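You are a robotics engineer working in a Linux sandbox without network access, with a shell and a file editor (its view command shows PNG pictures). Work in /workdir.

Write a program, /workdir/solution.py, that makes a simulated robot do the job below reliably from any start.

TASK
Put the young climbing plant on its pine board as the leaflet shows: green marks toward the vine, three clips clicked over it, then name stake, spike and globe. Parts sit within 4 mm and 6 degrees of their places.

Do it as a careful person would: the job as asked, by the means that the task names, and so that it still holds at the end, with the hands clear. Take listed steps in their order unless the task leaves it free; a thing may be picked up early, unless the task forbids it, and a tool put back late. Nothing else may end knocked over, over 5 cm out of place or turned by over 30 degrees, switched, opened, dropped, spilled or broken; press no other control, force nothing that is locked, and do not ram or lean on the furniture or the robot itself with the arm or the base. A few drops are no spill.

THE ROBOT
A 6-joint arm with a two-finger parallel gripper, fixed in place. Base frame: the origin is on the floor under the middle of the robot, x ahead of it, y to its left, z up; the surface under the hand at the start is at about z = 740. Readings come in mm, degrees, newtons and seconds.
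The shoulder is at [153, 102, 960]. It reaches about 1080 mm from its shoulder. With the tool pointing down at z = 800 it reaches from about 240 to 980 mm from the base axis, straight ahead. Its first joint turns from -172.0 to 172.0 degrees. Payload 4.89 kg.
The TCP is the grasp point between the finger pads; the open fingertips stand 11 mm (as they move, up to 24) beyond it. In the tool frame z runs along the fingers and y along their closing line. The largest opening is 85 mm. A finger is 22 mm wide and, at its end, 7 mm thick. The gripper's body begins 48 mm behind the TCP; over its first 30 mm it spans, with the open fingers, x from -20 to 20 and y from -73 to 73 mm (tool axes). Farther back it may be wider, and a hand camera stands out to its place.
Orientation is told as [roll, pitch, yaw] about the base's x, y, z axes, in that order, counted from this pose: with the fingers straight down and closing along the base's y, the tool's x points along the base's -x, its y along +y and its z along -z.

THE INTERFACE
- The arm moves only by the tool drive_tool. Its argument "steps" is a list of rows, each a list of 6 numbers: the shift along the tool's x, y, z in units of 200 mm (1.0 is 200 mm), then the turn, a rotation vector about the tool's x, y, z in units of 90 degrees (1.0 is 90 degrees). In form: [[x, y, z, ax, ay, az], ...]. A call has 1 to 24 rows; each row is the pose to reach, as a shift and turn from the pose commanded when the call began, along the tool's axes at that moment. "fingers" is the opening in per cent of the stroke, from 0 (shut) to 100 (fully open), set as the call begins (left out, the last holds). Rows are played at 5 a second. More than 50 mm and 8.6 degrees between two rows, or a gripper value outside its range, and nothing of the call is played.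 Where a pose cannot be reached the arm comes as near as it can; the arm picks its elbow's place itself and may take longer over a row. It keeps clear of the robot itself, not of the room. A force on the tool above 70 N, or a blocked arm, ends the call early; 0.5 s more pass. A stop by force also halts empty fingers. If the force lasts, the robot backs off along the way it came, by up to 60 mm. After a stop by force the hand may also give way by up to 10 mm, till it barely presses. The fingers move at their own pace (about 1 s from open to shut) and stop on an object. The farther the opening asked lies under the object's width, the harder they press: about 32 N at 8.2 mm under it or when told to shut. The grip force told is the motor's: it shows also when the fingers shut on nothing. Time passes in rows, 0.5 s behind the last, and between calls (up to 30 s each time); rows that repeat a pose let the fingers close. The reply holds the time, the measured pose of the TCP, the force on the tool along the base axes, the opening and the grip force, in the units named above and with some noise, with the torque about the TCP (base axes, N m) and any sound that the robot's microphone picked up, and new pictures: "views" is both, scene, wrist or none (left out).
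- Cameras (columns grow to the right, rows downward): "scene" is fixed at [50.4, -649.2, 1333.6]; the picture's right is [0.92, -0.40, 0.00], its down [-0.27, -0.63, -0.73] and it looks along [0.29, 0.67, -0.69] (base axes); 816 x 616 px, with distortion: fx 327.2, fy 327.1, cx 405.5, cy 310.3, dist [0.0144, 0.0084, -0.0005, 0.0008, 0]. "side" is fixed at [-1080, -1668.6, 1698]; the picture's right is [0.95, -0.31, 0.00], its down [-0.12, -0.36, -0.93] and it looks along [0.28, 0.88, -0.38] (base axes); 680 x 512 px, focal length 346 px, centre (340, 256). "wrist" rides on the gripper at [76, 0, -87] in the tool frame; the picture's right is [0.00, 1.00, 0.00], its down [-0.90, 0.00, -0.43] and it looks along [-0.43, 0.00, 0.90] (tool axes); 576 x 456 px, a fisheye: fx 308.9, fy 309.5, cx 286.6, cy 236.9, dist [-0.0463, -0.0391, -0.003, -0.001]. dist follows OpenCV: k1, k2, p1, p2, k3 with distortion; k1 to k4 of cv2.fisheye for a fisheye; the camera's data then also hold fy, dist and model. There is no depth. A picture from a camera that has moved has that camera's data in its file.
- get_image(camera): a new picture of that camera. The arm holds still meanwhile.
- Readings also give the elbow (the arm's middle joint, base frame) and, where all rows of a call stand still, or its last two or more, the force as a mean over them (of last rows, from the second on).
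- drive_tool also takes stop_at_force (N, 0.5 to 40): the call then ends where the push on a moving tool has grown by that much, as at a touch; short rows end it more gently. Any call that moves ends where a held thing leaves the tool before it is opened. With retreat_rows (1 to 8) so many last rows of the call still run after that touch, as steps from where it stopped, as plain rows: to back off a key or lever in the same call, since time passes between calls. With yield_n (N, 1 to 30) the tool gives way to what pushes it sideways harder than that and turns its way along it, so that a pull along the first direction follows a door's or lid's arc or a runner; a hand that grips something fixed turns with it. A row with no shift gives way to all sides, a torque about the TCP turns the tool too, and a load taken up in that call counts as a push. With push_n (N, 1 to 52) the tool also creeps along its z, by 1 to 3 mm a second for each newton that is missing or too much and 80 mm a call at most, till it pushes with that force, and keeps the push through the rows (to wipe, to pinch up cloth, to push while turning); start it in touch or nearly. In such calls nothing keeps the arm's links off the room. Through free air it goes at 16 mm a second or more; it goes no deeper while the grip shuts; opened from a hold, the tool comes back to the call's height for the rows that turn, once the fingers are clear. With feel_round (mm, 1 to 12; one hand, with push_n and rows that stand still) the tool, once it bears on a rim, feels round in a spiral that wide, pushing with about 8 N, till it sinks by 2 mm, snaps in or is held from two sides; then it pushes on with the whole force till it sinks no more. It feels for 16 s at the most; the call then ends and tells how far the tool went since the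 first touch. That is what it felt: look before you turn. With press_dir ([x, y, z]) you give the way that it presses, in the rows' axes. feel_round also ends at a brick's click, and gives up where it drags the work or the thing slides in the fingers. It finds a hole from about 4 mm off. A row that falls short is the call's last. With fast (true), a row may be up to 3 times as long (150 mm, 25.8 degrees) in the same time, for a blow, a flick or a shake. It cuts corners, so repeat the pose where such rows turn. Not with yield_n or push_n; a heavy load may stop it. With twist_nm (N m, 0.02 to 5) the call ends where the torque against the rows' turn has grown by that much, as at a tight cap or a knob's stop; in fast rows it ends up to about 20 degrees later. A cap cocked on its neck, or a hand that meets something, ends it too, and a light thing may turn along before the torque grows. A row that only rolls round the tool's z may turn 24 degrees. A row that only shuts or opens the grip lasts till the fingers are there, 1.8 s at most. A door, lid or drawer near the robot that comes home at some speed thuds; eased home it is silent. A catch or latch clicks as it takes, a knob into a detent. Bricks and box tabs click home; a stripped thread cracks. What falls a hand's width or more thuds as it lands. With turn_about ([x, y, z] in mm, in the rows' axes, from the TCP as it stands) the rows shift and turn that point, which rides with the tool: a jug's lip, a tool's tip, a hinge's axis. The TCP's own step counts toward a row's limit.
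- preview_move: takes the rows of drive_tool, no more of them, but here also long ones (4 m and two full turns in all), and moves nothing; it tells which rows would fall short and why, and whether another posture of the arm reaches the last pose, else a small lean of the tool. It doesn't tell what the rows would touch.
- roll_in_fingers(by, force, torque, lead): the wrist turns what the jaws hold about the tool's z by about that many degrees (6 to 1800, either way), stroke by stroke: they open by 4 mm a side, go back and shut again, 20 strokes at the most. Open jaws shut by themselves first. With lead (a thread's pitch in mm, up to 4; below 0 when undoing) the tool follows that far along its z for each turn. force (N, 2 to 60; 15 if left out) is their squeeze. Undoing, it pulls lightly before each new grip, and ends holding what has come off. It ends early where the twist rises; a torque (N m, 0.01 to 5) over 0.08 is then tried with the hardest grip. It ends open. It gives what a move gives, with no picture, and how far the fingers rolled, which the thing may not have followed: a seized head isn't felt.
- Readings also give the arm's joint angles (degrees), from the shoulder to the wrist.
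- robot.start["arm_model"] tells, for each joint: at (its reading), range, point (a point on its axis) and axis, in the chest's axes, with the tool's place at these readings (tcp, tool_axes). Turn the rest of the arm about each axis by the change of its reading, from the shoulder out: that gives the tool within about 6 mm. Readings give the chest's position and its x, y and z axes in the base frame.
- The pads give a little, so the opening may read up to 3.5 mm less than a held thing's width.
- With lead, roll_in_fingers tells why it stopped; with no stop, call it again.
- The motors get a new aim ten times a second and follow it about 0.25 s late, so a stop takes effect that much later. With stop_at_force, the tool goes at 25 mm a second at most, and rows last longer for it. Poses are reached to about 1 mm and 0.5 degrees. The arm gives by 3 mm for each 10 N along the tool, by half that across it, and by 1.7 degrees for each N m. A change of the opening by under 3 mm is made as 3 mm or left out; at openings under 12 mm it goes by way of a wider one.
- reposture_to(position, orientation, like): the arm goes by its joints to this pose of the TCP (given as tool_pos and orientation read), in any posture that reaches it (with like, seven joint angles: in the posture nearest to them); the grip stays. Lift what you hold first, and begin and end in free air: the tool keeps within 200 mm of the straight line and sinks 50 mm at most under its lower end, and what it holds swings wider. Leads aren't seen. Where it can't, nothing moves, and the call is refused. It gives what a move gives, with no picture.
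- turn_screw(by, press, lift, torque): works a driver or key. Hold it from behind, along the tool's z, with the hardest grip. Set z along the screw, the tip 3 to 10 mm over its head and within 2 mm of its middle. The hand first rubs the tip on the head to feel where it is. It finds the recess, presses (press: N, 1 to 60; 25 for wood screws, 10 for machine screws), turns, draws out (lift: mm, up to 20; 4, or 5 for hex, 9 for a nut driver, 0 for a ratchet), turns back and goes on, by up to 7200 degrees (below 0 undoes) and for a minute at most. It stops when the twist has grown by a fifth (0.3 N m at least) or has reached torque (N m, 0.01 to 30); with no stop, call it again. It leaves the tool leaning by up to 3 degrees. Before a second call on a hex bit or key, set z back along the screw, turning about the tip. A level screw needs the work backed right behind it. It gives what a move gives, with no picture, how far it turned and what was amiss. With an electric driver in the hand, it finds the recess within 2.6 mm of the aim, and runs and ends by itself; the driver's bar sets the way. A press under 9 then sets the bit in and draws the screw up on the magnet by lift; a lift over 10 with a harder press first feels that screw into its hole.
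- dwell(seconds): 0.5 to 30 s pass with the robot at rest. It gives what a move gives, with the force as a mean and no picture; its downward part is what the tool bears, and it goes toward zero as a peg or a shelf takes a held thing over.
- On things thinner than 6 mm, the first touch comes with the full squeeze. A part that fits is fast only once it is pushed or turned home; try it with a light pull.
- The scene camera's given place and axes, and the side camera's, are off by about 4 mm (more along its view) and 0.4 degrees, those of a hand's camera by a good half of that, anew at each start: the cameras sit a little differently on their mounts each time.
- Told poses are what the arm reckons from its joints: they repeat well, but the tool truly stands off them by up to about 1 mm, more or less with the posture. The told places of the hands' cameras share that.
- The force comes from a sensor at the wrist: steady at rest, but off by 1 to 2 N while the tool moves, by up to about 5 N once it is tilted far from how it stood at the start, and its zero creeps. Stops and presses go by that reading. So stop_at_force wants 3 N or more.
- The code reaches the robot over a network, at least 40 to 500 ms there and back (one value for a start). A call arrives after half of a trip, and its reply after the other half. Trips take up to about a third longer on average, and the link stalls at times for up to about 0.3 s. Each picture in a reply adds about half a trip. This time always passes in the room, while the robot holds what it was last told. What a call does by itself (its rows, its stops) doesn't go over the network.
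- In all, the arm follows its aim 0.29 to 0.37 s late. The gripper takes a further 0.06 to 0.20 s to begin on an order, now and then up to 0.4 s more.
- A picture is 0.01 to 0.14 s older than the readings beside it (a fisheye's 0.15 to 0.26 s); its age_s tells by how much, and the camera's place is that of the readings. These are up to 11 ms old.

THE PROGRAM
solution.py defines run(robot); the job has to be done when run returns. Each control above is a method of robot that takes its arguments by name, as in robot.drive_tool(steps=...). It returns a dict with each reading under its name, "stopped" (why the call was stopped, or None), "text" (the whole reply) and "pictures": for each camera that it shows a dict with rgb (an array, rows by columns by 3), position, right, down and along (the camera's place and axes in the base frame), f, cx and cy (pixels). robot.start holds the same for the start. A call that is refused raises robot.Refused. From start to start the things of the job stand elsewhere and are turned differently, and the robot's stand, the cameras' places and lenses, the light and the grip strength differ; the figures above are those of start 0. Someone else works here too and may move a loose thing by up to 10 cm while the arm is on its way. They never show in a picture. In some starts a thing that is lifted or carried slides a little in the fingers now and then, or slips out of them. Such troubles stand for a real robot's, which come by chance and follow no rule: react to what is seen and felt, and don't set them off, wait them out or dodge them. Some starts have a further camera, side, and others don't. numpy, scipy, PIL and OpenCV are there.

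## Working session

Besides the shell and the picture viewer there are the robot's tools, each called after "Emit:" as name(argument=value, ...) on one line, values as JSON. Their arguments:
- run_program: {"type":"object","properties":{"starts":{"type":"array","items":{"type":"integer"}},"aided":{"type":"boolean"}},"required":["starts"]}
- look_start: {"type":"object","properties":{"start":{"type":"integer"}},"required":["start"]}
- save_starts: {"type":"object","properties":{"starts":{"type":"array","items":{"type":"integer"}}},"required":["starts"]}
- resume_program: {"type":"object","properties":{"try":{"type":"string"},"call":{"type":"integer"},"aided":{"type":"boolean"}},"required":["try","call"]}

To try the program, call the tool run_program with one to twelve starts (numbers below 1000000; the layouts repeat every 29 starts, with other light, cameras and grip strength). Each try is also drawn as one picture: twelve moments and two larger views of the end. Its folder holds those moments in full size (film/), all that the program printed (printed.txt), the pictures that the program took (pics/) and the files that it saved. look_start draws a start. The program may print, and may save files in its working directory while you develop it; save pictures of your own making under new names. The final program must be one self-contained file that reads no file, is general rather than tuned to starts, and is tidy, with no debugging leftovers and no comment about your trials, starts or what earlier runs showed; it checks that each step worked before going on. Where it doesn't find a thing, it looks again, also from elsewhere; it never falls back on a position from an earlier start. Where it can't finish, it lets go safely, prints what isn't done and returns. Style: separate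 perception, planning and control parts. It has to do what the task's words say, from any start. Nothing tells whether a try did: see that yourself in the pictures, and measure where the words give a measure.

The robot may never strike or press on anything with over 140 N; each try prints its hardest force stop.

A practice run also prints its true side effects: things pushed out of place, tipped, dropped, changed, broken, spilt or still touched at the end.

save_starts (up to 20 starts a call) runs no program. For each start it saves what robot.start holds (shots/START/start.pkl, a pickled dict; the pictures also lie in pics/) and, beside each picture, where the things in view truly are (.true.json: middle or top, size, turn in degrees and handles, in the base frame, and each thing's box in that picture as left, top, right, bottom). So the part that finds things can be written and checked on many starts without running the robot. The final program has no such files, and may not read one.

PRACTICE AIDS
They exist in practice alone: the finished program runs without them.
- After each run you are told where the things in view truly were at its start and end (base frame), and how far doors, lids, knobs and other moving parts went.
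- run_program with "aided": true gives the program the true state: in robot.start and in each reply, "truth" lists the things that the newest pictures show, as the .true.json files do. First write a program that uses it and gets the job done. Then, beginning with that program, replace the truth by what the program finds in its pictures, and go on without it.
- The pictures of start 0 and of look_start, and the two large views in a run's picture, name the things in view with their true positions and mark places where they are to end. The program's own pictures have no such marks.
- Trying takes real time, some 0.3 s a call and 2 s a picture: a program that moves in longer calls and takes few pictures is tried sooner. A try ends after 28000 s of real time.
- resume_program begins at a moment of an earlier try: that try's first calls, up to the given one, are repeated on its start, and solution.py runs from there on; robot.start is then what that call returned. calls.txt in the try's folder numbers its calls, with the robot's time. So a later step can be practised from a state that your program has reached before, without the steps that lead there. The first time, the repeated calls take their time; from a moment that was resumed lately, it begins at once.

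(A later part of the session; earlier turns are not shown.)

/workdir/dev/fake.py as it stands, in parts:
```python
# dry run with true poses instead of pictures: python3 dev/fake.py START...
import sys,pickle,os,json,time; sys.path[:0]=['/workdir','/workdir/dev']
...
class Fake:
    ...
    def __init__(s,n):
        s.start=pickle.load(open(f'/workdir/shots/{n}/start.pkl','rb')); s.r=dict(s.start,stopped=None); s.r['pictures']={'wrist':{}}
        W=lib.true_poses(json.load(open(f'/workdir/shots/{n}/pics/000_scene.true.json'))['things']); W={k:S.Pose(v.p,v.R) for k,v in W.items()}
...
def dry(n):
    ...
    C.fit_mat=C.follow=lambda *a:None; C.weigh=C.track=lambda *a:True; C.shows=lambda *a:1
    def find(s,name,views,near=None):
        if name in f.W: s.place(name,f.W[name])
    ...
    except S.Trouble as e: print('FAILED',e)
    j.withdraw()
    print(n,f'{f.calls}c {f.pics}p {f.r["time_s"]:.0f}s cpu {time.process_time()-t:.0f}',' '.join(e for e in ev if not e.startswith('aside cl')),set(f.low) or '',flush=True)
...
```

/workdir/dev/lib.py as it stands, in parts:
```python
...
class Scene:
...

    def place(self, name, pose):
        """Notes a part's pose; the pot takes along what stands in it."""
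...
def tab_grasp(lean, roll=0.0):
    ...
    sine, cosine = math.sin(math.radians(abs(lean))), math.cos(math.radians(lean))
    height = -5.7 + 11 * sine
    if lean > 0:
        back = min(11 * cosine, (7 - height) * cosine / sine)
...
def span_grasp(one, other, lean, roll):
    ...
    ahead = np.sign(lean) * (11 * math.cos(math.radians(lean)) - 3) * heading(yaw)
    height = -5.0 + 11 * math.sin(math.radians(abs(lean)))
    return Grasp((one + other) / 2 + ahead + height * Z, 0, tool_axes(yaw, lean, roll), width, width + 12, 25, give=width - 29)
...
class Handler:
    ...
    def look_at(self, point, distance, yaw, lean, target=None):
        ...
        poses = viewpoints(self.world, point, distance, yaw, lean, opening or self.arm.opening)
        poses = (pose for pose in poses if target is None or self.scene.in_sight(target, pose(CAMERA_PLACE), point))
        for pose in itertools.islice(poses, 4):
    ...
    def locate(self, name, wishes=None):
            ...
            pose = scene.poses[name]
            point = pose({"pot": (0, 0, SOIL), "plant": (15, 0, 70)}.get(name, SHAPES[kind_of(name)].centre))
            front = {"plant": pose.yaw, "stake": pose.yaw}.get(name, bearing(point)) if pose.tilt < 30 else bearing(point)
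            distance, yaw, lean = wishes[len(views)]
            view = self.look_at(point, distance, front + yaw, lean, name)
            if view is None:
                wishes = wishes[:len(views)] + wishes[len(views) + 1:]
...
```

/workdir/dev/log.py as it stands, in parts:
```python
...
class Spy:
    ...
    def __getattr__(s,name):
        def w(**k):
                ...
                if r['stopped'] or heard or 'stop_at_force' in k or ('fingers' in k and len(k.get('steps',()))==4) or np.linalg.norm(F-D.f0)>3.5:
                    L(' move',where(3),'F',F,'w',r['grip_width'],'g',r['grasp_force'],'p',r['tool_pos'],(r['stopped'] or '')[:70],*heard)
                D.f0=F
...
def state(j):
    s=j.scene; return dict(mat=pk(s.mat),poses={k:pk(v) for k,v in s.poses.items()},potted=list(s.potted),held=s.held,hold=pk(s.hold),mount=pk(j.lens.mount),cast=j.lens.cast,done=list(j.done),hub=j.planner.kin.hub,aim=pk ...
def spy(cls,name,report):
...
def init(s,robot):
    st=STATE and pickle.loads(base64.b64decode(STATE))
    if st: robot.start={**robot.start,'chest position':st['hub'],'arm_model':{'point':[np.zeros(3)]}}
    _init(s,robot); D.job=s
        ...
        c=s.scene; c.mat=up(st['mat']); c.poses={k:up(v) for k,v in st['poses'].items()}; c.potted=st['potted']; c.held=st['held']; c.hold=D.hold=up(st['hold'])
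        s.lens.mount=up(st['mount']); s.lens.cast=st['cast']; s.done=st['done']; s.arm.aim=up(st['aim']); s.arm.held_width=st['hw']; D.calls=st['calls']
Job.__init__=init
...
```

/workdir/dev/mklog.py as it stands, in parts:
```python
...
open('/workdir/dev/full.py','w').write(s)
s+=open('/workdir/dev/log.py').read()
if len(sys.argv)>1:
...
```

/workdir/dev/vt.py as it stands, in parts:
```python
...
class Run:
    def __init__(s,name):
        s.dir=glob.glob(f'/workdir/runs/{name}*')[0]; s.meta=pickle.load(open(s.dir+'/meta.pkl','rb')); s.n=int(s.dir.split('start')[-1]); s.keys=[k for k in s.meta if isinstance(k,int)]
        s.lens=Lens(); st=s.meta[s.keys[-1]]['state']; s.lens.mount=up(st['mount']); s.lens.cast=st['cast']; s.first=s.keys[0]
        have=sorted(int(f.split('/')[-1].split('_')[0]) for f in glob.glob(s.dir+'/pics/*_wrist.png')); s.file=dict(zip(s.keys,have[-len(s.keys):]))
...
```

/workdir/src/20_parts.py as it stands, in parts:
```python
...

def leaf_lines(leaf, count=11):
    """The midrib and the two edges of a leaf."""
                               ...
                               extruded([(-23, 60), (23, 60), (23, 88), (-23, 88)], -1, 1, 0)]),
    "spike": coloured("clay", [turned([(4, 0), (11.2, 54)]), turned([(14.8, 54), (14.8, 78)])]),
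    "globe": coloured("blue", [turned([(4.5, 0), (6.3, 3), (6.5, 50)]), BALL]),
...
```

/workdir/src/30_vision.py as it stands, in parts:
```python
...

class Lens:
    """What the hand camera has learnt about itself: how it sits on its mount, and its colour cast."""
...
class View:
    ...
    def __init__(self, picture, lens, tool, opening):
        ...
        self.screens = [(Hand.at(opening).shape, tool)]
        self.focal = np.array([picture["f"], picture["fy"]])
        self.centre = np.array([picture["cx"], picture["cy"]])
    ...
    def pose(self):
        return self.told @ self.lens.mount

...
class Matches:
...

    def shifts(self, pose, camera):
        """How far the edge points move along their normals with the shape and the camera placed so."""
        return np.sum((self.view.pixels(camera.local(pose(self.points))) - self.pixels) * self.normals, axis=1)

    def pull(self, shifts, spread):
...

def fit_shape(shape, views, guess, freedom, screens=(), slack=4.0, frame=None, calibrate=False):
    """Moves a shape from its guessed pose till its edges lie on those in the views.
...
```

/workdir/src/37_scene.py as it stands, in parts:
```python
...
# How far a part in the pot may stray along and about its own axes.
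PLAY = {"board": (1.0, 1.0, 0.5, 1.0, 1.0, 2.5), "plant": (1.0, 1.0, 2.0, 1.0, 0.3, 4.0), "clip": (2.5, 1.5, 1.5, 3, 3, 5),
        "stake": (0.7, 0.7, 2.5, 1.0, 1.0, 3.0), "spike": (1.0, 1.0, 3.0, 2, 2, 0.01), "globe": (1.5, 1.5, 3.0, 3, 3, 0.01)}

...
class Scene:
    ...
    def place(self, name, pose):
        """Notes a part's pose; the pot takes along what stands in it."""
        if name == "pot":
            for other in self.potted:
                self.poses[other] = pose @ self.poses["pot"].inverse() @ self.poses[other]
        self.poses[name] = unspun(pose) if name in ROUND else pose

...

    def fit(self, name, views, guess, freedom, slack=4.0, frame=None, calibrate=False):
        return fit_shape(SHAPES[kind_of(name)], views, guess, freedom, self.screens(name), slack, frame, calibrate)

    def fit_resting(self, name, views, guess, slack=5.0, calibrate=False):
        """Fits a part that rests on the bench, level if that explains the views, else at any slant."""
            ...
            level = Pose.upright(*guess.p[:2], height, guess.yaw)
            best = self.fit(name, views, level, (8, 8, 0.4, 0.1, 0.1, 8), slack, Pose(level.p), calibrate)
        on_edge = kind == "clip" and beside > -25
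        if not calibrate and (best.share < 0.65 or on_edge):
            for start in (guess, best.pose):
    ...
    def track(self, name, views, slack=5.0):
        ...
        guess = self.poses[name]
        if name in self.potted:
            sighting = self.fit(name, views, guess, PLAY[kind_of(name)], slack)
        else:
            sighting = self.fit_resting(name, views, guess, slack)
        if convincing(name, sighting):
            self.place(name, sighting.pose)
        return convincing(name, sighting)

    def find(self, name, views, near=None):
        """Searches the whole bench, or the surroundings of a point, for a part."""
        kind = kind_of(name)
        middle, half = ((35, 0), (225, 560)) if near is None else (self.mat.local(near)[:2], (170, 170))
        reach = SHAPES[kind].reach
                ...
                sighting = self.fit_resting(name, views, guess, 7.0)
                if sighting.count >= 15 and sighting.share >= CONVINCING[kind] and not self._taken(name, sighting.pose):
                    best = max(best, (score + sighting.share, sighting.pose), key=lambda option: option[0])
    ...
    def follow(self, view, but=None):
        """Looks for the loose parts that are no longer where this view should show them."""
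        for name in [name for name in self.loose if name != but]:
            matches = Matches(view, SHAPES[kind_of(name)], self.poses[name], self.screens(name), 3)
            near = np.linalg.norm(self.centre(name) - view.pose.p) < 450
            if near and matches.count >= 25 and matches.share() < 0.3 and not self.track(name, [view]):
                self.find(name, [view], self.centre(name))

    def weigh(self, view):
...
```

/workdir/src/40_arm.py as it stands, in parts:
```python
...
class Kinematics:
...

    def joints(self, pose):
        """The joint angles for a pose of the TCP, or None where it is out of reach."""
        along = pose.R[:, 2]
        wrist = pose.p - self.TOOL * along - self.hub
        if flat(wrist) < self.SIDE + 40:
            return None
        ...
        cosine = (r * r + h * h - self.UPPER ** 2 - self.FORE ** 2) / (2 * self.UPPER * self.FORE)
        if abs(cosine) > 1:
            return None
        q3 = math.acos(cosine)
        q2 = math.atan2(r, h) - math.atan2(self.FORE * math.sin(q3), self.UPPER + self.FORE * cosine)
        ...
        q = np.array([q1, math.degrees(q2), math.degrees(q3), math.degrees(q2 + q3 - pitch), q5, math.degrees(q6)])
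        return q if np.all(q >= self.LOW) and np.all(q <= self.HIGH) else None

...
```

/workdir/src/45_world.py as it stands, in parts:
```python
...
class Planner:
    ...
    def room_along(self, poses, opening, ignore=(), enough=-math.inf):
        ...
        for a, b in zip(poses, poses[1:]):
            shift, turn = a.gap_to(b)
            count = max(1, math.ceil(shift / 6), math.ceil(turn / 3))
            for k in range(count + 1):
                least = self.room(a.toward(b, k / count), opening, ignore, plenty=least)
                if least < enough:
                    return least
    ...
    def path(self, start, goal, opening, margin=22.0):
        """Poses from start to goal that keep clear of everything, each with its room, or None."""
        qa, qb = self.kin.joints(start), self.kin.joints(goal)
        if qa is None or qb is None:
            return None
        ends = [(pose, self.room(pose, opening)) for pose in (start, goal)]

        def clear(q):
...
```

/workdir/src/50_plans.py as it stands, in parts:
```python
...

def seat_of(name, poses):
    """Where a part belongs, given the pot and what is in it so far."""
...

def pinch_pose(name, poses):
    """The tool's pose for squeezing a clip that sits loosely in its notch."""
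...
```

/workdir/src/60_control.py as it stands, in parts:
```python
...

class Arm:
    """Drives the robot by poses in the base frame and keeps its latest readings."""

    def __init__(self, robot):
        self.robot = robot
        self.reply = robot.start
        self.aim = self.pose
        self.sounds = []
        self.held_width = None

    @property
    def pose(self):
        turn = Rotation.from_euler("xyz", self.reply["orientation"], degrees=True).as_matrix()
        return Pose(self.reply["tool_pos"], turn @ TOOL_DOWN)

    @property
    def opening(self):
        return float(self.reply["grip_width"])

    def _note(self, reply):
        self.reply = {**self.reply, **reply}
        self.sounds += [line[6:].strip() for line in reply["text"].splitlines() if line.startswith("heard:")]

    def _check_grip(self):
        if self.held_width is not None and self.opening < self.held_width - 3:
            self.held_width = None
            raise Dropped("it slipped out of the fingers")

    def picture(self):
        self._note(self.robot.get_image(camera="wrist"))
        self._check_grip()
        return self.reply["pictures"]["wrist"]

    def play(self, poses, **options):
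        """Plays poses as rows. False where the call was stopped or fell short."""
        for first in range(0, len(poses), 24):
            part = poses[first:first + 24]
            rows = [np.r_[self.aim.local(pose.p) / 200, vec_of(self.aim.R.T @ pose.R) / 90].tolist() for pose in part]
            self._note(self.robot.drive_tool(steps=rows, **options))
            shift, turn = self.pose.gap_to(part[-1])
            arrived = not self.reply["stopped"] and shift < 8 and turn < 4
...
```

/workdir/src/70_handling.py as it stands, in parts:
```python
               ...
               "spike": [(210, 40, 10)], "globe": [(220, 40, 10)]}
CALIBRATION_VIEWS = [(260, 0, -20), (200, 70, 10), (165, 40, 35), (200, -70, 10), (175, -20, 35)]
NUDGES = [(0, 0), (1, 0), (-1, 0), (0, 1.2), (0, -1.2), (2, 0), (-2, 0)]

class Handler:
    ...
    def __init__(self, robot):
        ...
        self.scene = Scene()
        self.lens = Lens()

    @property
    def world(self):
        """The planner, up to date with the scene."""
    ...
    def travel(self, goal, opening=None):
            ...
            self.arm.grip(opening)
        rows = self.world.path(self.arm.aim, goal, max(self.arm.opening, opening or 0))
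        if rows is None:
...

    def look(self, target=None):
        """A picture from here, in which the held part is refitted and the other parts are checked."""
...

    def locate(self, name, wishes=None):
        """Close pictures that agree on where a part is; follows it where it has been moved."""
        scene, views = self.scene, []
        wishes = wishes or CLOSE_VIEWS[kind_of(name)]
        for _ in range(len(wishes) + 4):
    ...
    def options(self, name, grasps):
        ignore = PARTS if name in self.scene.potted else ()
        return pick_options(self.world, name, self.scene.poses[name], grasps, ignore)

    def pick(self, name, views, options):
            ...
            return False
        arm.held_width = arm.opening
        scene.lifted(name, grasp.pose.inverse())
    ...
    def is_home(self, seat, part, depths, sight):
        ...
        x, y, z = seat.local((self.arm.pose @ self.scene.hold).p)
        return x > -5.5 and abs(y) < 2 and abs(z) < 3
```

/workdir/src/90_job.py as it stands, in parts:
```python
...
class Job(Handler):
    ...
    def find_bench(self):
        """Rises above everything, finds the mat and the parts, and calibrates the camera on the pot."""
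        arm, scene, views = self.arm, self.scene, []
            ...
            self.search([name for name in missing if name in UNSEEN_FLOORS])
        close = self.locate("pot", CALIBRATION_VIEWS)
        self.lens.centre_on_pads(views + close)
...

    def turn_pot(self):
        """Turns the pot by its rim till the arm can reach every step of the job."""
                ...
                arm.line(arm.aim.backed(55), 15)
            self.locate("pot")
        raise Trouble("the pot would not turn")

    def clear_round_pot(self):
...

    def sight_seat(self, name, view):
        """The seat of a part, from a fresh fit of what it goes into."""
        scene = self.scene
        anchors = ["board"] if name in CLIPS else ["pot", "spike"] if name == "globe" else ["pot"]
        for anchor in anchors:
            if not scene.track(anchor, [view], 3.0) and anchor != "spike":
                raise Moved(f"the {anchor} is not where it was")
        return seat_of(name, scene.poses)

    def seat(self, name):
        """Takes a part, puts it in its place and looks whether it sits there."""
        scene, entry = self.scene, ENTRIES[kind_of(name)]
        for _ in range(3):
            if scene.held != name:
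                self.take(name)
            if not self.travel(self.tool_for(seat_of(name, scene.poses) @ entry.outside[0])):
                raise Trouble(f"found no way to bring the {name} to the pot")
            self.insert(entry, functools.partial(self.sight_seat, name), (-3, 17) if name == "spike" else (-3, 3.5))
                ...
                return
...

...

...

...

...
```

```bash
cd /workdir; cp -r src v/src_ctx5; python3 - <<'E'
import re
def sub(f,a,b,n=1):
    s=open(f).read(); assert s.count(a)>=1,(f,a); s=s.replace(a,b) if n==0 else s.replace(a,b,n); open(f,'w').write(s)
P='src/20_parts.py'
sub(P,'''def leaf_lines(leaf, count=11):''','''def parent_of(name):
    """What a part is put into."""
    return "board" if name in CLIPS else "spike" if name == "globe" else "pot"


def seat_of(name, poses):
    """Where a part belongs, given the pot and what is in it so far."""
    pot = poses["pot"]
    if name in CLIPS:
        return poses["board"] @ Pose((CLIP_HOME, 0, NOTCHES[CLIPS.index(name)]))
    if name in ROUND:
        seat = Pose(poses["spike"](GLOBE_IN_SPIKE.p) if name == "globe" else pot(SPIKE_IN_POT.p), pot.R)
        return seat @ Pose(R=rot_z(-21))
    return pot @ {"board": BOARD_IN_POT, "plant": PLANT_IN_POT, "stake": STAKE_IN_POT}[name]


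def misfit(name, poses):
    """How far a part is from its place, and by how much it is turned."""
    error = seat_of(name, poses).inverse() @ poses[name]
    return float(np.linalg.norm(error.p)), error.tilt if name in ROUND else Pose().gap_to(error)[1]


def leaf_lines(leaf, count=11):''')
sub(P,'turned([(4, 0), (11.2, 54)]), turned([(14.8, 54), (14.8, 78)])','turned([(4.1, 0), (11.3, 54)]), turned([(15.1, 54), (15.1, 78)])')
P='src/50_plans.py'
s=open(P).read(); a=s.index('def seat_of'); b=s.index('def pinch_pose'); open(P,'w').write(s[:a]+s[b:])
P='src/30_vision.py'
s=open(P).read(); a=s.index('class Lens:'); b=s.index('        self.focal = np.array')
s=s[:a]+'''def camera_pose(picture):
    left, _, right = np.linalg.svd(np.column_stack([picture[axis] for axis in ("right", "down", "along")]))
    return Pose(picture["position"], left @ right)


class Lens:
    """What the hand camera has learnt about itself: where it sits on the tool, and its colour cast."""

    def __init__(self, mount):
        self.mount = mount
        self.cast = np.zeros(3, np.float32)

    def centre_on_pads(self, views):
        """Shifts the mount so that the open finger pads are seen where they are."""
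        errors = []
        for view in map(copy.copy, views):
            view.screens = []
            pads = fit_shape(SHAPES["open pads"], [view], view.tool, (4, 4, 4, 0.01, 0.01, 0.01), slack=4.0)
            if pads.share > 0.5:
                errors.append(view.tool.local(pads.pose.p))
        if errors:
            self.mount = self.mount.shifted(-np.median(errors, axis=0))


class View:
    """A picture of the hand camera, and where it was taken."""

    FIELD = 56.0

    def __init__(self, picture, lens, tool, opening):
        self.lens, self.tool = lens, Pose(tool.p, camera_pose(picture).R @ lens.mount.R.T)
        self.screens = [(Hand.at(opening).shape, self.tool)]
'''+s[b:]
s=s.replace('return self.told @ self.lens.mount','return self.tool @ self.lens.mount')
s=s.replace('''    def shifts(self, pose, camera):
        """How far the edge points move along their normals with the shape and the camera placed so."""
        return np.sum((self.view.pixels(camera.local(pose(self.points))) - self.pixels) * self.normals, axis=1)
''','''    def shifts(self, pose):
        """How far the edge points move along their normals with the shape placed so."""
        return np.sum((self.view.project(pose(self.points)) - self.pixels) * self.normals, axis=1)
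''')
a=s.index('def fit_shape')
s=s[:a]+'''def fit_shape(shape, views, guess, freedom, screens=(), slack=4.0, frame=None):
    """Moves a shape from its guessed pose till its edges lie on those in the views.

    `freedom` tells how far it may stray along and about the axes of `frame`, `slack` how far off its edges may be.
    """
    frame = frame or guess
    held = frame.inverse() @ guess
    prior, state = np.array(freedom, float), np.zeros(6)

    def spread_in(view, size):
        return float(np.clip(size * view.focal[0] / np.linalg.norm(view.pose.p - guess(shape.centre)), 0.7, 14.0))

    for size in [slack * 0.45 ** k for k in range(6) if slack * 0.45 ** k > 0.6] + [min(slack, 0.35), 0.0]:
        pose = frame.nudged(state) @ held
        matches = [Matches(view, shape, pose, list(screens), math.ceil(2.2 * spread_in(view, size))) for view in views]
        seen = [match for match in matches if match.count]
        if not seen or not size:
            break
        nudged = [frame.nudged(state + 0.05 * axis) @ held for axis in np.eye(6)]
        rates = [np.column_stack([match.shifts(other) for other in nudged]) / 0.05 for match in seen]
        step = np.zeros(6)
        for narrowing in np.geomspace(1.0, 0.5, 8):
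            normal, right = np.diag(prior ** -2.0), -(state + step) / prior ** 2
            for match, rate in zip(seen, rates):
                spread = spread_in(match.view, size * narrowing)
                gaps, trust = match.pull(rate @ step, spread)
                weights = trust * min(1.0, 80 / match.count) / (0.5 * spread + 0.2) ** 2
                normal, right = normal + (rate.T * weights) @ rate, right + (rate.T * weights) @ gaps
            step += np.linalg.solve(normal, right)
        state += step
    return Sighting(pose, [match.share() if match.count else 0.0 for match in matches], [match.count for match in matches])
'''
open(P,'w').write(s)

P='src/37_scene.py'
sub(P,'''PLAY = {"board": (1.0, 1.0, 0.5, 1.0, 1.0, 2.5), "plant": (1.0, 1.0, 2.0, 1.0, 0.3, 4.0), "clip": (2.5, 1.5, 1.5, 3, 3, 5),
        "stake": (0.7, 0.7, 2.5, 1.0, 1.0, 3.0), "spike": (1.0, 1.0, 3.0, 2, 2, 0.01), "globe": (1.5, 1.5, 3.0, 3, 3, 0.01)}''',
'''PLAY = {"board": (0.8, 0.8, 0.4, 0.8, 0.8, 0.6), "plant": (1.0, 1.0, 2.0, 1.0, 0.3, 4.0), "clip": (2.5, 1.0, 1.0, 2, 2, 3),
        "stake": (0.5, 0.5, 0.3, 0.7, 1.0, 2.0), "spike": (0.4, 0.4, 0.8, 0.7, 0.7, 0.01), "globe": (0.6, 0.6, 1.0, 1.5, 1.5, 0.01)}''')
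sub(P,'''        """Notes a part's pose; the pot takes along what stands in it."""
        if name == "pot":
            for other in self.potted:
                self.poses[other] = pose @ self.poses["pot"].inverse() @ self.poses[other]
''','''        """Notes a part's pose; it takes along what has been put into it."""
        for other in [other for other in self.potted if parent_of(other) == name]:
            self.place(other, pose @ self.poses[name].inverse() @ self.poses[other])
''')
sub(P,'''    def fit(self, name, views, guess, freedom, slack=4.0, frame=None, calibrate=False):
        return fit_shape(SHAPES[kind_of(name)], views, guess, freedom, self.screens(name), slack, frame, calibrate)

    def fit_resting(self, name, views, guess, slack=5.0, calibrate=False):''','''    def fit(self, name, views, guess, freedom, slack=4.0, frame=None):
        return fit_shape(SHAPES[kind_of(name)], views, guess, freedom, self.screens(name), slack, frame)

    def fit_resting(self, name, views, guess, slack=5.0):''')
sub(P,'slack, Pose(level.p), calibrate)','slack, Pose(level.p))')
sub(P,'if not calibrate and (best.share < 0.65 or on_edge):','if name != "pot" and (best.share < 0.65 or on_edge):')
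sub(P,'''        if name in self.potted:
            sighting = self.fit(name, views, guess, PLAY[kind_of(name)], slack)
        else:
            sighting = self.fit_resting(name, views, guess, slack)
''','''        if name in self.potted:
            sighting = self.fit(name, views, guess if name == "plant" else seat_of(name, self.poses), PLAY[kind_of(name)], slack)
        else:
            sighting = self.fit_resting(name, views, guess, slack)
        if name == "pot" and self.potted:
            steady = self.fit(name, views, guess, (1.5, 1.5, 0.1, 0.02, 0.02, 0.4), min(slack, 3.0))
            sighting = sighting if sighting.count > 90 and sighting.share > steady.share + 0.1 else steady
''')
sub(P,'''    def find(self, name, views, near=None):
        """Searches the whole bench, or the surroundings of a point, for a part."""
        kind = kind_of(name)
''','''    def find(self, name, views, near=None, doubt=0.1):
        """Searches the whole bench, or the surroundings of a point, for a part; `doubt` raises the bar."""
        kind = kind_of(name)
''')
sub(P,'sighting.count >= 15 and sighting.share >= CONVINCING[kind] and not','sighting.count >= 15 and sighting.share >= max(CONVINCING[kind], 0.5 - 0.05 * (kind == "plant")) + doubt and not')
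sub(P,'''        """Looks for the loose parts that are no longer where this view should show them."""
        for name in [name for name in self.loose if name != but]:
            matches = Matches(view, SHAPES[kind_of(name)], self.poses[name], self.screens(name), 3)
            near = np.linalg.norm(self.centre(name) - view.pose.p) < 450
            if near and matches.count >= 25 and matches.share() < 0.3 and not self.track(name, [view]):
                self.find(name, [view], self.centre(name))
''','''        """Looks for the small loose parts that are no longer where this view should show them."""
        for name in [name for name in self.loose if name != but and name in CLIPS + ROUND]:
            matches = Matches(view, SHAPES[kind_of(name)], self.poses[name], self.screens(name), 3)
            near = np.linalg.norm(self.centre(name) - view.pose.p) < 400
            if near and matches.count >= 30 and matches.share() < 0.3 and not self.track(name, [view]):
                self.find(name, [view], self.centre(name), doubt=0.25)
''')
E
grep -n "CONVINCING" src/*.py
```

```text
src/37_scene.py:8:CONVINCING = {"pot": 0.5, "board": 0.45, "plant": 0.42, "clip": 0.55, "stake": 0.4, "spike": 0.55, "globe": 0.55}
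src/37_scene.py:16:    return sighting.counts[-1] >= 12 and sighting.shares[-1] >= CONVINCING[kind_of(name)]
src/37_scene.py:132:                if sighting.count >= 15 and sighting.share >= max(CONVINCING[kind], 0.5 - 0.05 * (kind == "plant")) + doubt and not self._taken(name, sighting.pose):
```

```bash
cd /workdir; cat runs/03[123]*/printed.txt | grep -E " (track|weigh) " | python3 -c "
import sys,re,collections,numpy as np
D=collections.defaultdict(list)
for l in sys.stdin:
    m=re.search(r'(track|weigh) (\w+).*? (ok|NO) ([\d.]+)/(\d+)',l)
    if m and int(m[5])>11: D[m[1],m[2]].append(float(m[4]))
for k,v in sorted(D.items()): print(k,len(v),np.sort(v)[:12],np.median(v))
"; grep -h -i -E "left the|leaves|slip" runs/*/printed.txt | cut -c1-250 | head -5
```

```text
('track', 'board') 64 [0.61 0.64 0.7  0.72 0.74 0.76 0.76 0.76 0.76 0.77 0.78 0.78] 0.85
('track', 'clip') 66 [0.76 0.77 0.77 0.79 0.83 0.83 0.83 0.83 0.83 0.85 0.87 0.88] 0.945
('track', 'globe') 13 [0.02 0.78 0.8  0.87 0.92 0.93 0.94 0.96 0.96 0.97 0.97 0.98] 0.94
('track', 'plant') 12 [0.78 0.79 0.79 0.8  0.8  0.83 0.83 0.83 0.87 0.95 0.96 0.97] 0.83
('track', 'pot') 94 [0.03 0.17 0.47 0.71 0.74 0.77 0.77 0.81 0.81 0.82 0.83 0.84] 0.9
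('track', 'spike') 19 [0.77 0.83 0.83 0.84 0.9  0.9  0.91 0.91 0.91 0.94 0.94 0.94] 0.94
('track', 'stake') 64 [0.21 0.29 0.37 0.4  0.44 0.49 0.51 0.58 0.66 0.69 0.79 0.84] 0.93
('weigh', 'board') 9 [0.86 0.9  0.91 0.92 0.92 0.92 0.94 0.97 0.97] 0.92
('weigh', 'clip') 56 [0.75 0.78 0.79 0.81 0.82 0.82 0.82 0.83 0.83 0.84 0.84 0.85] 0.89
('weigh', 'globe') 6 [0.81 0.81 0.81 0.85 0.86 0.89] 0.8300000000000001
('weigh', 'plant') 9 [0.62 0.69 0.69 0.71 0.72 0.72 0.74 0.76 0.78] 0.72
('weigh', 'spike') 7 [0.81 0.84 0.86 0.86 0.86 0.87 0.9 ] 0.86
('weigh', 'stake') 36 [0.67 0.73 0.76 0.76 0.77 0.79 0.79 0.81 0.81 0.81 0.82 0.82] 0.89
```

```bash
cd /workdir; python3 - <<'E'
import re
def sub(f,a,b,n=1):
    s=open(f).read(); assert s.count(a)>=1,(f,a); s=s.replace(a,b) if n==0 else s.replace(a,b,n); open(f,'w').write(s)
def cut(f,a,b,new):
    s=open(f).read(); i=s.index(a); j=s.index(b,i) if b else len(s); open(f,'w').write(s[:i]+new+s[j:])
P='src/37_scene.py'
sub(P,'CONVINCING = {"pot": 0.5, "board": 0.45, "plant": 0.42, "clip": 0.55, "stake": 0.4, "spike": 0.55, "globe": 0.55}','CONVINCING = {"pot": 0.55, "board": 0.5, "plant": 0.45, "clip": 0.55, "stake": 0.55, "spike": 0.55, "globe": 0.55}')
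sub(P,'max(CONVINCING[kind], 0.5 - 0.05 * (kind == "plant")) + doubt','CONVINCING[kind] + doubt')
P='src/10_geometry.py'
sub(P,'''    @property
    def yaw(self):''','''    def steps_to(self, other, step):
        """Evenly spaced poses up to another, at most `step` apart and turning gently."""
        shift, turn = self.gap_to(other)
        count = max(1, math.ceil(shift / step), math.ceil(turn / min(8.3, step / 2)))
        return [self.toward(other, (k + 1) / count) for k in range(count)]

    @property
    def yaw(self):''')
P='src/40_arm.py'
sub(P,'''    def joints(self, pose):
        """The joint angles for a pose of the TCP, or None where it is out of reach."""''','''    def joints(self, pose, give=0.0):
        """The joint angles for a pose of the TCP, or None where it is out of reach even with the limits widened by `give`."""''')
sub(P,'''        if flat(wrist) < self.SIDE + 40:''','''        if flat(wrist) < self.SIDE + 40 - give:''')
sub(P,'''        if abs(cosine) > 1:
            return None
        q3 = math.acos(cosine)''','''        if abs(cosine) > 1 + give / 1000:
            return None
        cosine = min(cosine, 1.0)
        q3 = math.acos(cosine)''')
sub(P,'np.all(q >= self.LOW) and np.all(q <= self.HIGH)','np.all(q >= self.LOW - give) and np.all(q <= self.HIGH + give)')
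P='src/45_world.py'
sub(P,'''        qa, qb = self.kin.joints(start), self.kin.joints(goal)
        if qa is None or qb is None:
            return None
        ends = [(pose, self.room(pose, opening)) for pose in (start, goal)]
''','''        qa, qb = self.kin.joints(start, give=20), self.kin.joints(goal)
        if qa is None or qb is None:
            return None
        ends = [(start, self.room(start, opening, q=qa)), (goal, self.room(goal, opening))]
''')
sub(P,'''            shift, turn = a.gap_to(b)
            count = max(1, math.ceil(shift / 6), math.ceil(turn / 3))
            for k in range(count + 1):
                least = self.room(a.toward(b, k / count), opening, ignore, plenty=least)
''','''            for pose in [a] + a.steps_to(b, 6):
                least = self.room(pose, opening, ignore, plenty=least)
''')
P='src/60_control.py'
cut(P,'class Arm:',None,'''class Arm:
    """Drives the robot by poses in the base frame and keeps its latest readings."""

    def __init__(self, robot):
        self.robot = robot
        self.reply = robot.start
        self.aim = self.pose
        self.trail = []
        self.sounds = []
        self.empty_under = None

    @property
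    def pose(self):
        turn = Rotation.from_euler("xyz", self.reply["orientation"], degrees=True).as_matrix()
        return Pose(self.reply["tool_pos"], turn @ TOOL_DOWN)

    @property
    def opening(self):
        return float(self.reply["grip_width"])

    def _note(self, reply):
        self.reply = {**self.reply, **reply}
        self.sounds += [line[6:].strip() for line in reply["text"].splitlines() if line.startswith("heard:")]

    def _check_grip(self):
        if self.empty_under is not None and self.opening < self.empty_under:
            self.empty_under = None
            raise Dropped("it slipped out of the fingers")

    def picture(self):
        self._note(self.robot.get_image(camera="wrist"))
        self._check_grip()
        return self.reply["pictures"]["wrist"]

    def play(self, poses, **options):
        """Plays poses as rows. False where the call was stopped or fell short."""
        poses = [row for a, b in zip([self.aim] + poses, poses) for row in a.steps_to(b, 49)]
        for first in range(0, len(poses), 24):
            part = [self.aim] + poses[first:first + 24]
            rows = [np.r_[self.aim.local(pose.p) / 200, vec_of(self.aim.R.T @ pose.R) / 90].tolist() for pose in part[1:]]
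            self._note(self.robot.drive_tool(steps=rows, **options))
            gaps = np.array([self.pose.gap_to(pose) for pose in part])
            arrived = not self.reply["stopped"] and np.all(gaps[-1] < (8, 4))
            self.aim = part[-1] if arrived else self.pose
            self.trail += part[:np.argmin(gaps @ (1, 3))]
            self._check_grip()
            if not arrived:
                return False
        return True

    def line(self, goal, step=20.0, **options):
        """A straight move in rows of at most `step`."""
        return self.play(self.aim.steps_to(goal, step) + [goal], **options)

    def settle(self, goal, step=15.0):
        """A straight move through free air that ends with the readings on the goal."""
        for _ in range(3):
            if not self.line(goal, step):
                raise Trouble("the arm was held up")
            self.aim = self.pose
            shift, turn = self.aim.gap_to(goal)
            if shift < 0.35 and turn < 0.2:
                break

    def retrace(self, is_clear):
        """Goes back the way it came, up to the first pose that is clear."""
        way = [self.aim]
        while self.trail and len(way) < 40 and not is_clear(way[-1]):
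            way.append(self.trail.pop())
        rest = list(self.trail)
        self.play([row for a, b in zip(way, way[1:]) for row in a.steps_to(b, 12)])
        self.trail = rest

    def grip(self, opening):
        self.play([self.aim] * 4, fingers=float(np.clip(opening / 0.85, 0, 100)))
        return self.opening

    def watch_grip(self, asked):
        """From now on, fingers that close much further, or as far as was asked of them, have lost their load."""
        self.empty_under = max(self.opening - 3, asked + 0.8)

    def release(self, opening):
        self.empty_under = None
        self.grip(opening)
''')
P='src/70_handling.py'
sub(P,'''CALIBRATION_VIEWS = [(260, 0, -20), (200, 70, 10), (165, 40, 35), (200, -70, 10), (175, -20, 35)]
''','''# Views for a second look at a part in the pot; the heading counts from the pot's.
SIDE_VIEWS = [(200, 50, 35), (200, -50, 35)]
''')
sub(P,'self.lens = Lens()','self.lens = Lens(self.arm.pose.inverse() @ camera_pose(robot.start["pictures"]["wrist"]))')
sub(P,'''        rows = self.world.path(self.arm.aim, goal, max''','''        if self.world.floor > max(MAT_TOP, self.arm.aim.p[2] - 30):
            self.rise()
        rows = self.world.path(self.arm.aim, goal, max''')
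sub(P,'''    def look(self, target=None):''','''    def rise(self):
        """Takes the hand up above everything, as straight as the known obstacles allow."""
        world, aim = self.world.supposing(self.world.load), self.arm.aim
        world.floor = MAT_TOP
        for reach, swing in ((np.clip(flat(aim.p), 400, 620), 0), (480, 0), (480, -25), (480, 25)):
            yaw = bearing(aim.p) + swing
            goal = Pose(reach * heading(yaw) + 1260 * Z, tool_axes(yaw))
            rows = world.room(goal, self.arm.opening) > 20 and world.path(aim, goal, self.arm.opening)
            if rows and self.arm.play(rows + [goal]):
                return
        raise Trouble("found no way up")

    def back_out(self):
        """Goes back the way it came till the hand has room."""
        world = self.world.supposing(self.world.load)
        world.floor = MAT_TOP
        self.arm.retrace(lambda pose: world.room(pose, self.arm.opening, plenty=13) > 12)

    def look(self, target=None):''')
sub(P,'''    def locate(self, name, wishes=None):''','''    def seek(self, name, spot):
        """Finds a part that should be near a spot of the bench, or else anywhere."""
        views = []
        for swing in (0, 45):
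            views += filter(None, [self.look_at(spot, 330, bearing(spot) + swing, 0)])
            if views and self.scene.find(name, views, spot):
                return
        self.search([name])

    def locate(self, name):''')
sub(P,'wishes = wishes or CLOSE_VIEWS[kind_of(name)]','wishes = CLOSE_VIEWS[kind_of(name)]')
sub(P,'''        ignore = PARTS if name in self.scene.potted else ()
        return pick_options(self.world, name, self.scene.poses[name], grasps, ignore)
''','''        """Ways to take a part; one in the pot only as it was put in."""
        part = self.scene.poses[name]
        if name not in self.scene.potted:
            return pick_options(self.world, name, part, grasps)
        front = seat_of(name, self.scene.poses).R[:, 0]
        return [option for option in pick_options(self.world, name, part, grasps, PARTS) if (part @ option[0]).R[:, 0] @ front > 0.97]
''')
sub(P,'arm.held_width = arm.opening','arm.watch_grip(grasp.shut)')
sub(P,'return x > -5.5 and','return x > -4.5 and')
P='src/90_job.py'
sub(P,'''"""Rises above everything, finds the mat and the parts, and calibrates the camera on the pot."""''','''"""Rises above everything and finds the mat and the parts."""''')
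cut(P,'        close = self.locate("pot", CALIBRATION_VIEWS)','    def turn_pot','''        self.locate("pot")

''')
cut(P,'    def sight_seat','    def seat(','''    def sight_seat(self, name, view):
        """The seat of a part, from a fresh fit of what it goes into."""
        scene, parent = self.scene, parent_of(name)
        seen = scene.track("pot", [view], 3.0)
        if parent != "pot":
            seen = scene.track(parent, [view], 4.0)
        if not seen:
            raise Moved(f"the {parent} is not where it was")
        return seat_of(name, scene.poses)

''')
cut(P,'    def seat(','    def easiest_clip','''    def seat(self, name):
        """Takes a part, puts it in its place and looks whether it sits there; a crooked one is set a second time."""
        scene, entry = self.scene, ENTRIES[kind_of(name)]
        for again in (False, True):
            if name in scene.potted and self.sits(name):
                return
            if scene.held != name:
                self.take(name)
            if not self.travel(self.tool_for(seat_of(name, scene.poses) @ entry.outside[0])):
                raise Trouble(f"found no way to bring the {name} to the pot")
            self.insert(entry, functools.partial(self.sight_seat, name), (-3, 17) if name == "spike" else (-3, 3.5))
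        if not self.sits(name):
            print(f"The {name} may sit crooked.")

    def sits(self, name):
        """Whether a part that has been let go in the pot is within its tolerance, by one view or, in doubt, by more."""
        scene, views = self.scene, []
        for wish in [None] + SIDE_VIEWS:
            spot = scene.poses[name]((15, 0, 70)) if name == "plant" else scene.centre(name)
            view = self.look(name) if wish is None else self.look_at(spot, wish[0], scene.poses["pot"].yaw + wish[1], wish[2], name)
            if view is None:
                continue
            scene.track("pot", [view], 3.0)
            if parent_of(name) != "pot":
                scene.track(parent_of(name), [view], 4.0)
            if scene.track(name, views + [view]):
                views.append(view)
                shift, turn = misfit(name, scene.poses)
                if name in CLIPS + ROUND or shift < 3.8 and turn < (3.5 if len(views) == 1 else 5.0):
                    return True
        if not views:
            scene.forget(name)
            raise Trouble(f"the {name} is not in its place")
        return False

''')
cut(P,'    def recover(',None,'''    def recover(self, trouble):
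        """Gets clear after trouble and brings the scene up to date."""
        arm, scene = self.arm, self.scene
        if isinstance(trouble, Dropped):
            name, last = scene.held, arm.pose @ scene.hold
            scene.released(None)
            arm.grip(ENTRIES[kind_of(name)].release)
            self.back_out()
            self.seek(name, np.append(last(SHAPES[kind_of(name)].centre)[:2], MAT_TOP))
        elif "pot" in scene.poses:
            self.back_out()
            self.locate("pot")

    def work(self):
        self.attempt("look", self.find_bench)
        self.attempt("pot", self.turn_pot)
        self.attempt("clearing", self.clear_round_pot)
        for name in PARTS[1:]:
            self.attempt(name, self.fit_clip if name in CLIPS else self.seat, name)


def run(robot):
    job = Job(robot)
    try:
        job.work()
    except Trouble:
        print("Not done:", ", ".join(name for name in PARTS[1:] if name not in job.done))
    job.back_out()
    job.rise()
''')
P='dev/log.py'
sub(P,"hw=j.arm.held_width","hw=j.arm.empty_under")
sub(P,"s.arm.held_width=st['hw']","s.arm.empty_under=st['hw']")
sub(P,"'arm_model':{'point':[np.zeros(3)]}}","'arm_model':{'point':[np.zeros(3)]},'pictures':{'wrist':dict(position=Z,right=X,down=Y,along=Z)}}")
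sub(P,"(r['stopped'] or '')[:70],*heard)","(r['stopped'] or '')[:70 if 'as much as' in (r['stopped'] or '') else 400],*heard)")
P='dev/vt.py'
sub(P,"s.lens=Lens(); st=s.meta[s.keys[-1]]['state']; s.lens.mount=up(st['mount']);","st=s.meta[s.keys[-1]]['state']; s.lens=Lens(up(st['mount']));")
P='dev/fake.py'
sub(P,"s.r['pictures']={'wrist':{}}","s.r['pictures']=s.start['pictures']")
sub(P,"j.withdraw()","j.back_out(); j.rise()")
sub(P,"def find(s,name,views,near=None):","def find(s,name,views,near=None,doubt=0):")
E
dev/mk.sh; export OMP_NUM_THREADS=1; python3 dev/fake.py 0 5 14
```

```text
0 210c 73p 463s cpu 42 cl1:s0/17 bo:0/48 pl:0/34 cl1:0/21 cl2:1/12 cl3:s0/59 cl3:0/21 st:0/46 sp:0/17 gl:0/35 
clip 3: the clip 3 cannot be grasped where it is
FAILED could not get a clear look at the pot
5 106c 39p 242s cpu 31 bo:0/19 pl:0/34 cl1:0/21 cl2:3/29 NOVIEW ('pot',) NOVIEW ('pot',) 
14 227c 77p 530s cpu 52 cl1:s3/28 cl2:s1/29 bo:0/48 pl:0/34 cl1:0/21 cl2:0/21 cl3:3/21 st:0/46 sp:s2/60 sp:0/41 gl:0/35 
```

```bash
cd /workdir; cat > dev/t36.py <<'E'
from vt import *
n=5; st=pickle.load(open(f'/workdir/shots/{n}/start.pkl','rb')); W=start_truth(n)
for t in json.load(open(f'/workdir/shots/{n}/pics/000_scene.true.json'))['things']: print(t['name'],t['centre'],t['size'] if 'size' in t else '',t['yaw'],t['tilt'])
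sc=Scene(); sc.mat=W.pop('mat'); sc.poses={('clip '+str(int(k[4])+1) if k.startswith('clip') else k):v for k,v in W.items()}
pl=Planner(Kinematics(st)); pl.learn(sc)
for c in CLIPS:
    print(c,sc.poses[c].p,sc.mat.local(sc.poses[c].p),sc.poses[c].yaw,best_room(pick_options(pl,c,sc.poses[c],GRASPS['clip'])),best_room(shifting_options(pl,c,sc.poses[c])))
c='clip 3'; o=pl.supposing(**{c:None})
for i,g in enumerate(SHIFTING_GRASPS['clip'][:30]): print(i,why(o,sc.poses[c]@g.pose,g.spread),'|',why(o,sc.poses[c]@g.standoff,g.spread))
E
cd dev; python3 t36.py
```

```text
filled nursery pot [697.0, -25.0, 811.0] [154.0, 154.0, 125.0] -45.0 0
notched pine board [438.0, 14.0, 767.0] [30.0, 400.0, 12.0] 45.0 0
young climbing plant [515.0, 147.0, 918.0] [256.0, 68.0, 338.0] -45.0 0
white name stake [847.0, -369.0, 797.0] [46.0, 2.0, 88.0] -45.0 3
clay watering spike [799.0, -98.0, 788.0] [30.0, 29.0, 78.0] 156.0 0
blue watering globe [977.0, -310.0, 797.0] [48.0, 48.0, 96.0] 99.0 0
green vine clip [698.0, -287.0, 756.0] [33.0, 14.0, 42.0] -72.0 90
green vine clip [532.0, 8.0, 756.0] [33.0, 14.0, 42.0] -76.0 90
green vine clip [724.0, -360.0, 752.0] [33.0, 14.0, 42.0] 45.0 90
clip 1 [ 698. -287.  756.] [-137.99 -186.69    7.  ] 18.0 20.603461734711004 14.214188239662697
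clip 2 [532.   8. 756.] [-46.77 139.29   7.  ] 14.0 -inf 18.125970281886286
clip 3 [ 724. -360.  752.] [-171.23 -256.69    3.  ] 135.0 -inf -inf
0 kin [ -39.   49.   77.  126.   90. -174.] | kin [ -39.   44.   75.  119.   90. -174.]
1 base:-1 self:-1 | 
2 kin [ -39.   59.   54.   92.   88. -175.] | kin [ -39.   59.   44.   83.   88. -175.]
3 base:-1 self:-1 | 
4 kin [ -38.   45.   93.  158.   92. -173.] | kin [ -38.   38.   96.  154.   93. -173.]
5 base:-1 self:-1 | 
6 kin None | kin None
7 kin None | kin None
8 kin [ -37.   49.  104.  192.   95. -174.] | kin [ -36.   40.  111.  191.   96. -173.]
9 base:-1 self:-1 | 
10 kin None | kin None
11 kin None | kin None
12 kin [ -36.   54.  106.  212.   97. -175.] | kin [ -35.   47.  115.  213.   98. -174.]
13 base:-1 self:-1 | 
14 kin [ -39.   51.   71.  123.   90. -174.] | kin [ -39.   47.   70.  117.   90. -174.]
15 base:-2 self:-2 | 
16 kin [ -39.   64.   43.   87.   88. -175.] | kin [ -40.   66.   31.   76.   88. -175.]
17 base:-2 self:-2 | 
18 kin [ -38.   47.   89.  156.   92. -173.] | kin [ -38.   40.   92.  152.   92. -173.]
19 base:-2 self:-2 | 
20 kin None | kin None
21 kin None | kin None
22 kin None | kin None
23 kin None | kin None
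24 base:-0 self:-0 | 
25 base:-0 self:-0 | 
26 base:-0 self:-0 | 
27 base:-0 self:-0 | 
28 base:0 self:0 | 
29 base:0 self:0 | 
```

View /workdir/shots/5/pics/000_scene.png

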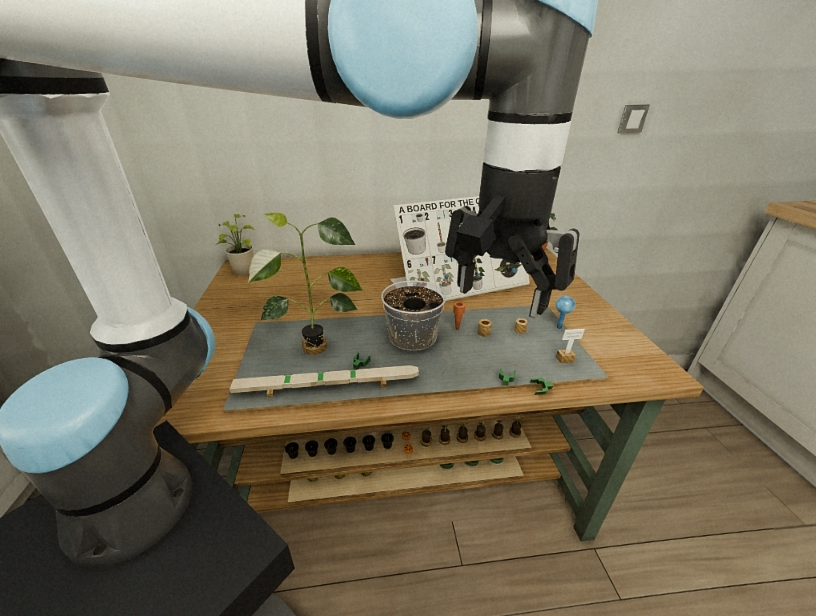

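```bash
cd /workdir; cat > dev/ed.py <<'E'
def sub(f,a,b,n=1):
    f='/workdir/'+f; s=open(f).read(); assert s.count(a)>=1,(f,a); s=s.replace(a,b) if n==0 else s.replace(a,b,n); open(f,'w').write(s)
def cut(f,a,b,new):
    f='/workdir/'+f; s=open(f).read(); i=s.index(a); j=s.index(b,i) if b else len(s); open(f,'w').write(s[:i]+new+s[j:])
G,PA,VI,SE,SC,AR,WO,PL,CO,HA,JO=['src/'+x+'.py' for x in '10_geometry 20_parts 30_vision 35_search 37_scene 40_arm 45_world 50_plans 60_control 70_handling 90_job'.split()]
E
cd dev; python3 - <<'E'
from ed import *
sub(PL,'    height = -5.7 + 11 * sine\n','    height = max(-5.7 + 11 * sine, -3.0)\n')
sub(PL,'height = -5.0 + 11 * math.sin(math.radians(abs(lean)))','height = max(-5.0 + 11 * math.sin(math.radians(abs(lean))), -2.5)')
sub(HA,'''        wishes = CLOSE_VIEWS[kind_of(name)]
''','''        filled = name == "pot" and scene.potted
        wishes = SIDE_VIEWS if filled or name in scene.potted else CLOSE_VIEWS[kind_of(name)]
''')
sub(HA,'''            point = pose({"pot": (0, 0, SOIL), "plant": (15, 0, 70)}.get(name, SHAPES[kind_of(name)].centre))
            front = {"plant": pose.yaw, "stake": pose.yaw}.get(name, bearing(point)) if pose.tilt < 30 else bearing(point)
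            distance, yaw, lean = wishes[len(views)]
            view = self.look_at(point, distance, front + yaw, lean, name)
''','''            point = scene.landmark(name)
            front = pose.yaw if name in ("plant", "stake") and pose.tilt < 30 else bearing(point)
            distance, yaw, lean = wishes[len(views)]
            view = self.look_at(point, distance, (scene.poses["pot"].yaw if filled or name in scene.potted else front) + yaw, lean, name)
''')
sub(HA,'if target is None or self.scene.in_sight','if target in (None, "pot") or self.scene.in_sight')
sub(HA,'SIDE_VIEWS = [(200, 50, 35), (200, -50, 35)]','SIDE_VIEWS = [(215, 45, 35), (215, -45, 35)]')
sub(SC,'''    def place(self, name, pose):''','''    def landmark(self, name):
        """The point of a part that is best looked at."""
        return self.poses[name]({"pot": (0, 0, SOIL), "plant": (15, 0, 70)}.get(name, SHAPES[kind_of(name)].centre))

    def place(self, name, pose):''')
sub(JO,'''            spot = scene.poses[name]((15, 0, 70)) if name == "plant" else scene.centre(name)
            view = self.look(name) if wish is None else self.look_at(spot, wish[0], scene.poses["pot"].yaw + wish[1], wish[2], name)
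''','''            view = self.look(name) if wish is None else self.look_at(scene.landmark(name), wish[0], scene.poses["pot"].yaw + wish[1], wish[2], name)
''')
E
cd ..; dev/mk.sh; export OMP_NUM_THREADS=1; python3 dev/fake.py 5; python3 dev/mklog.py
```

```text
5 201c 69p 449s cpu 41 bo:0/19 pl:0/34 cl1:0/21 cl2:3/29 cl3:s1/60 cl3:0/21 st:0/46 sp:0/12 gl:0/30 
```

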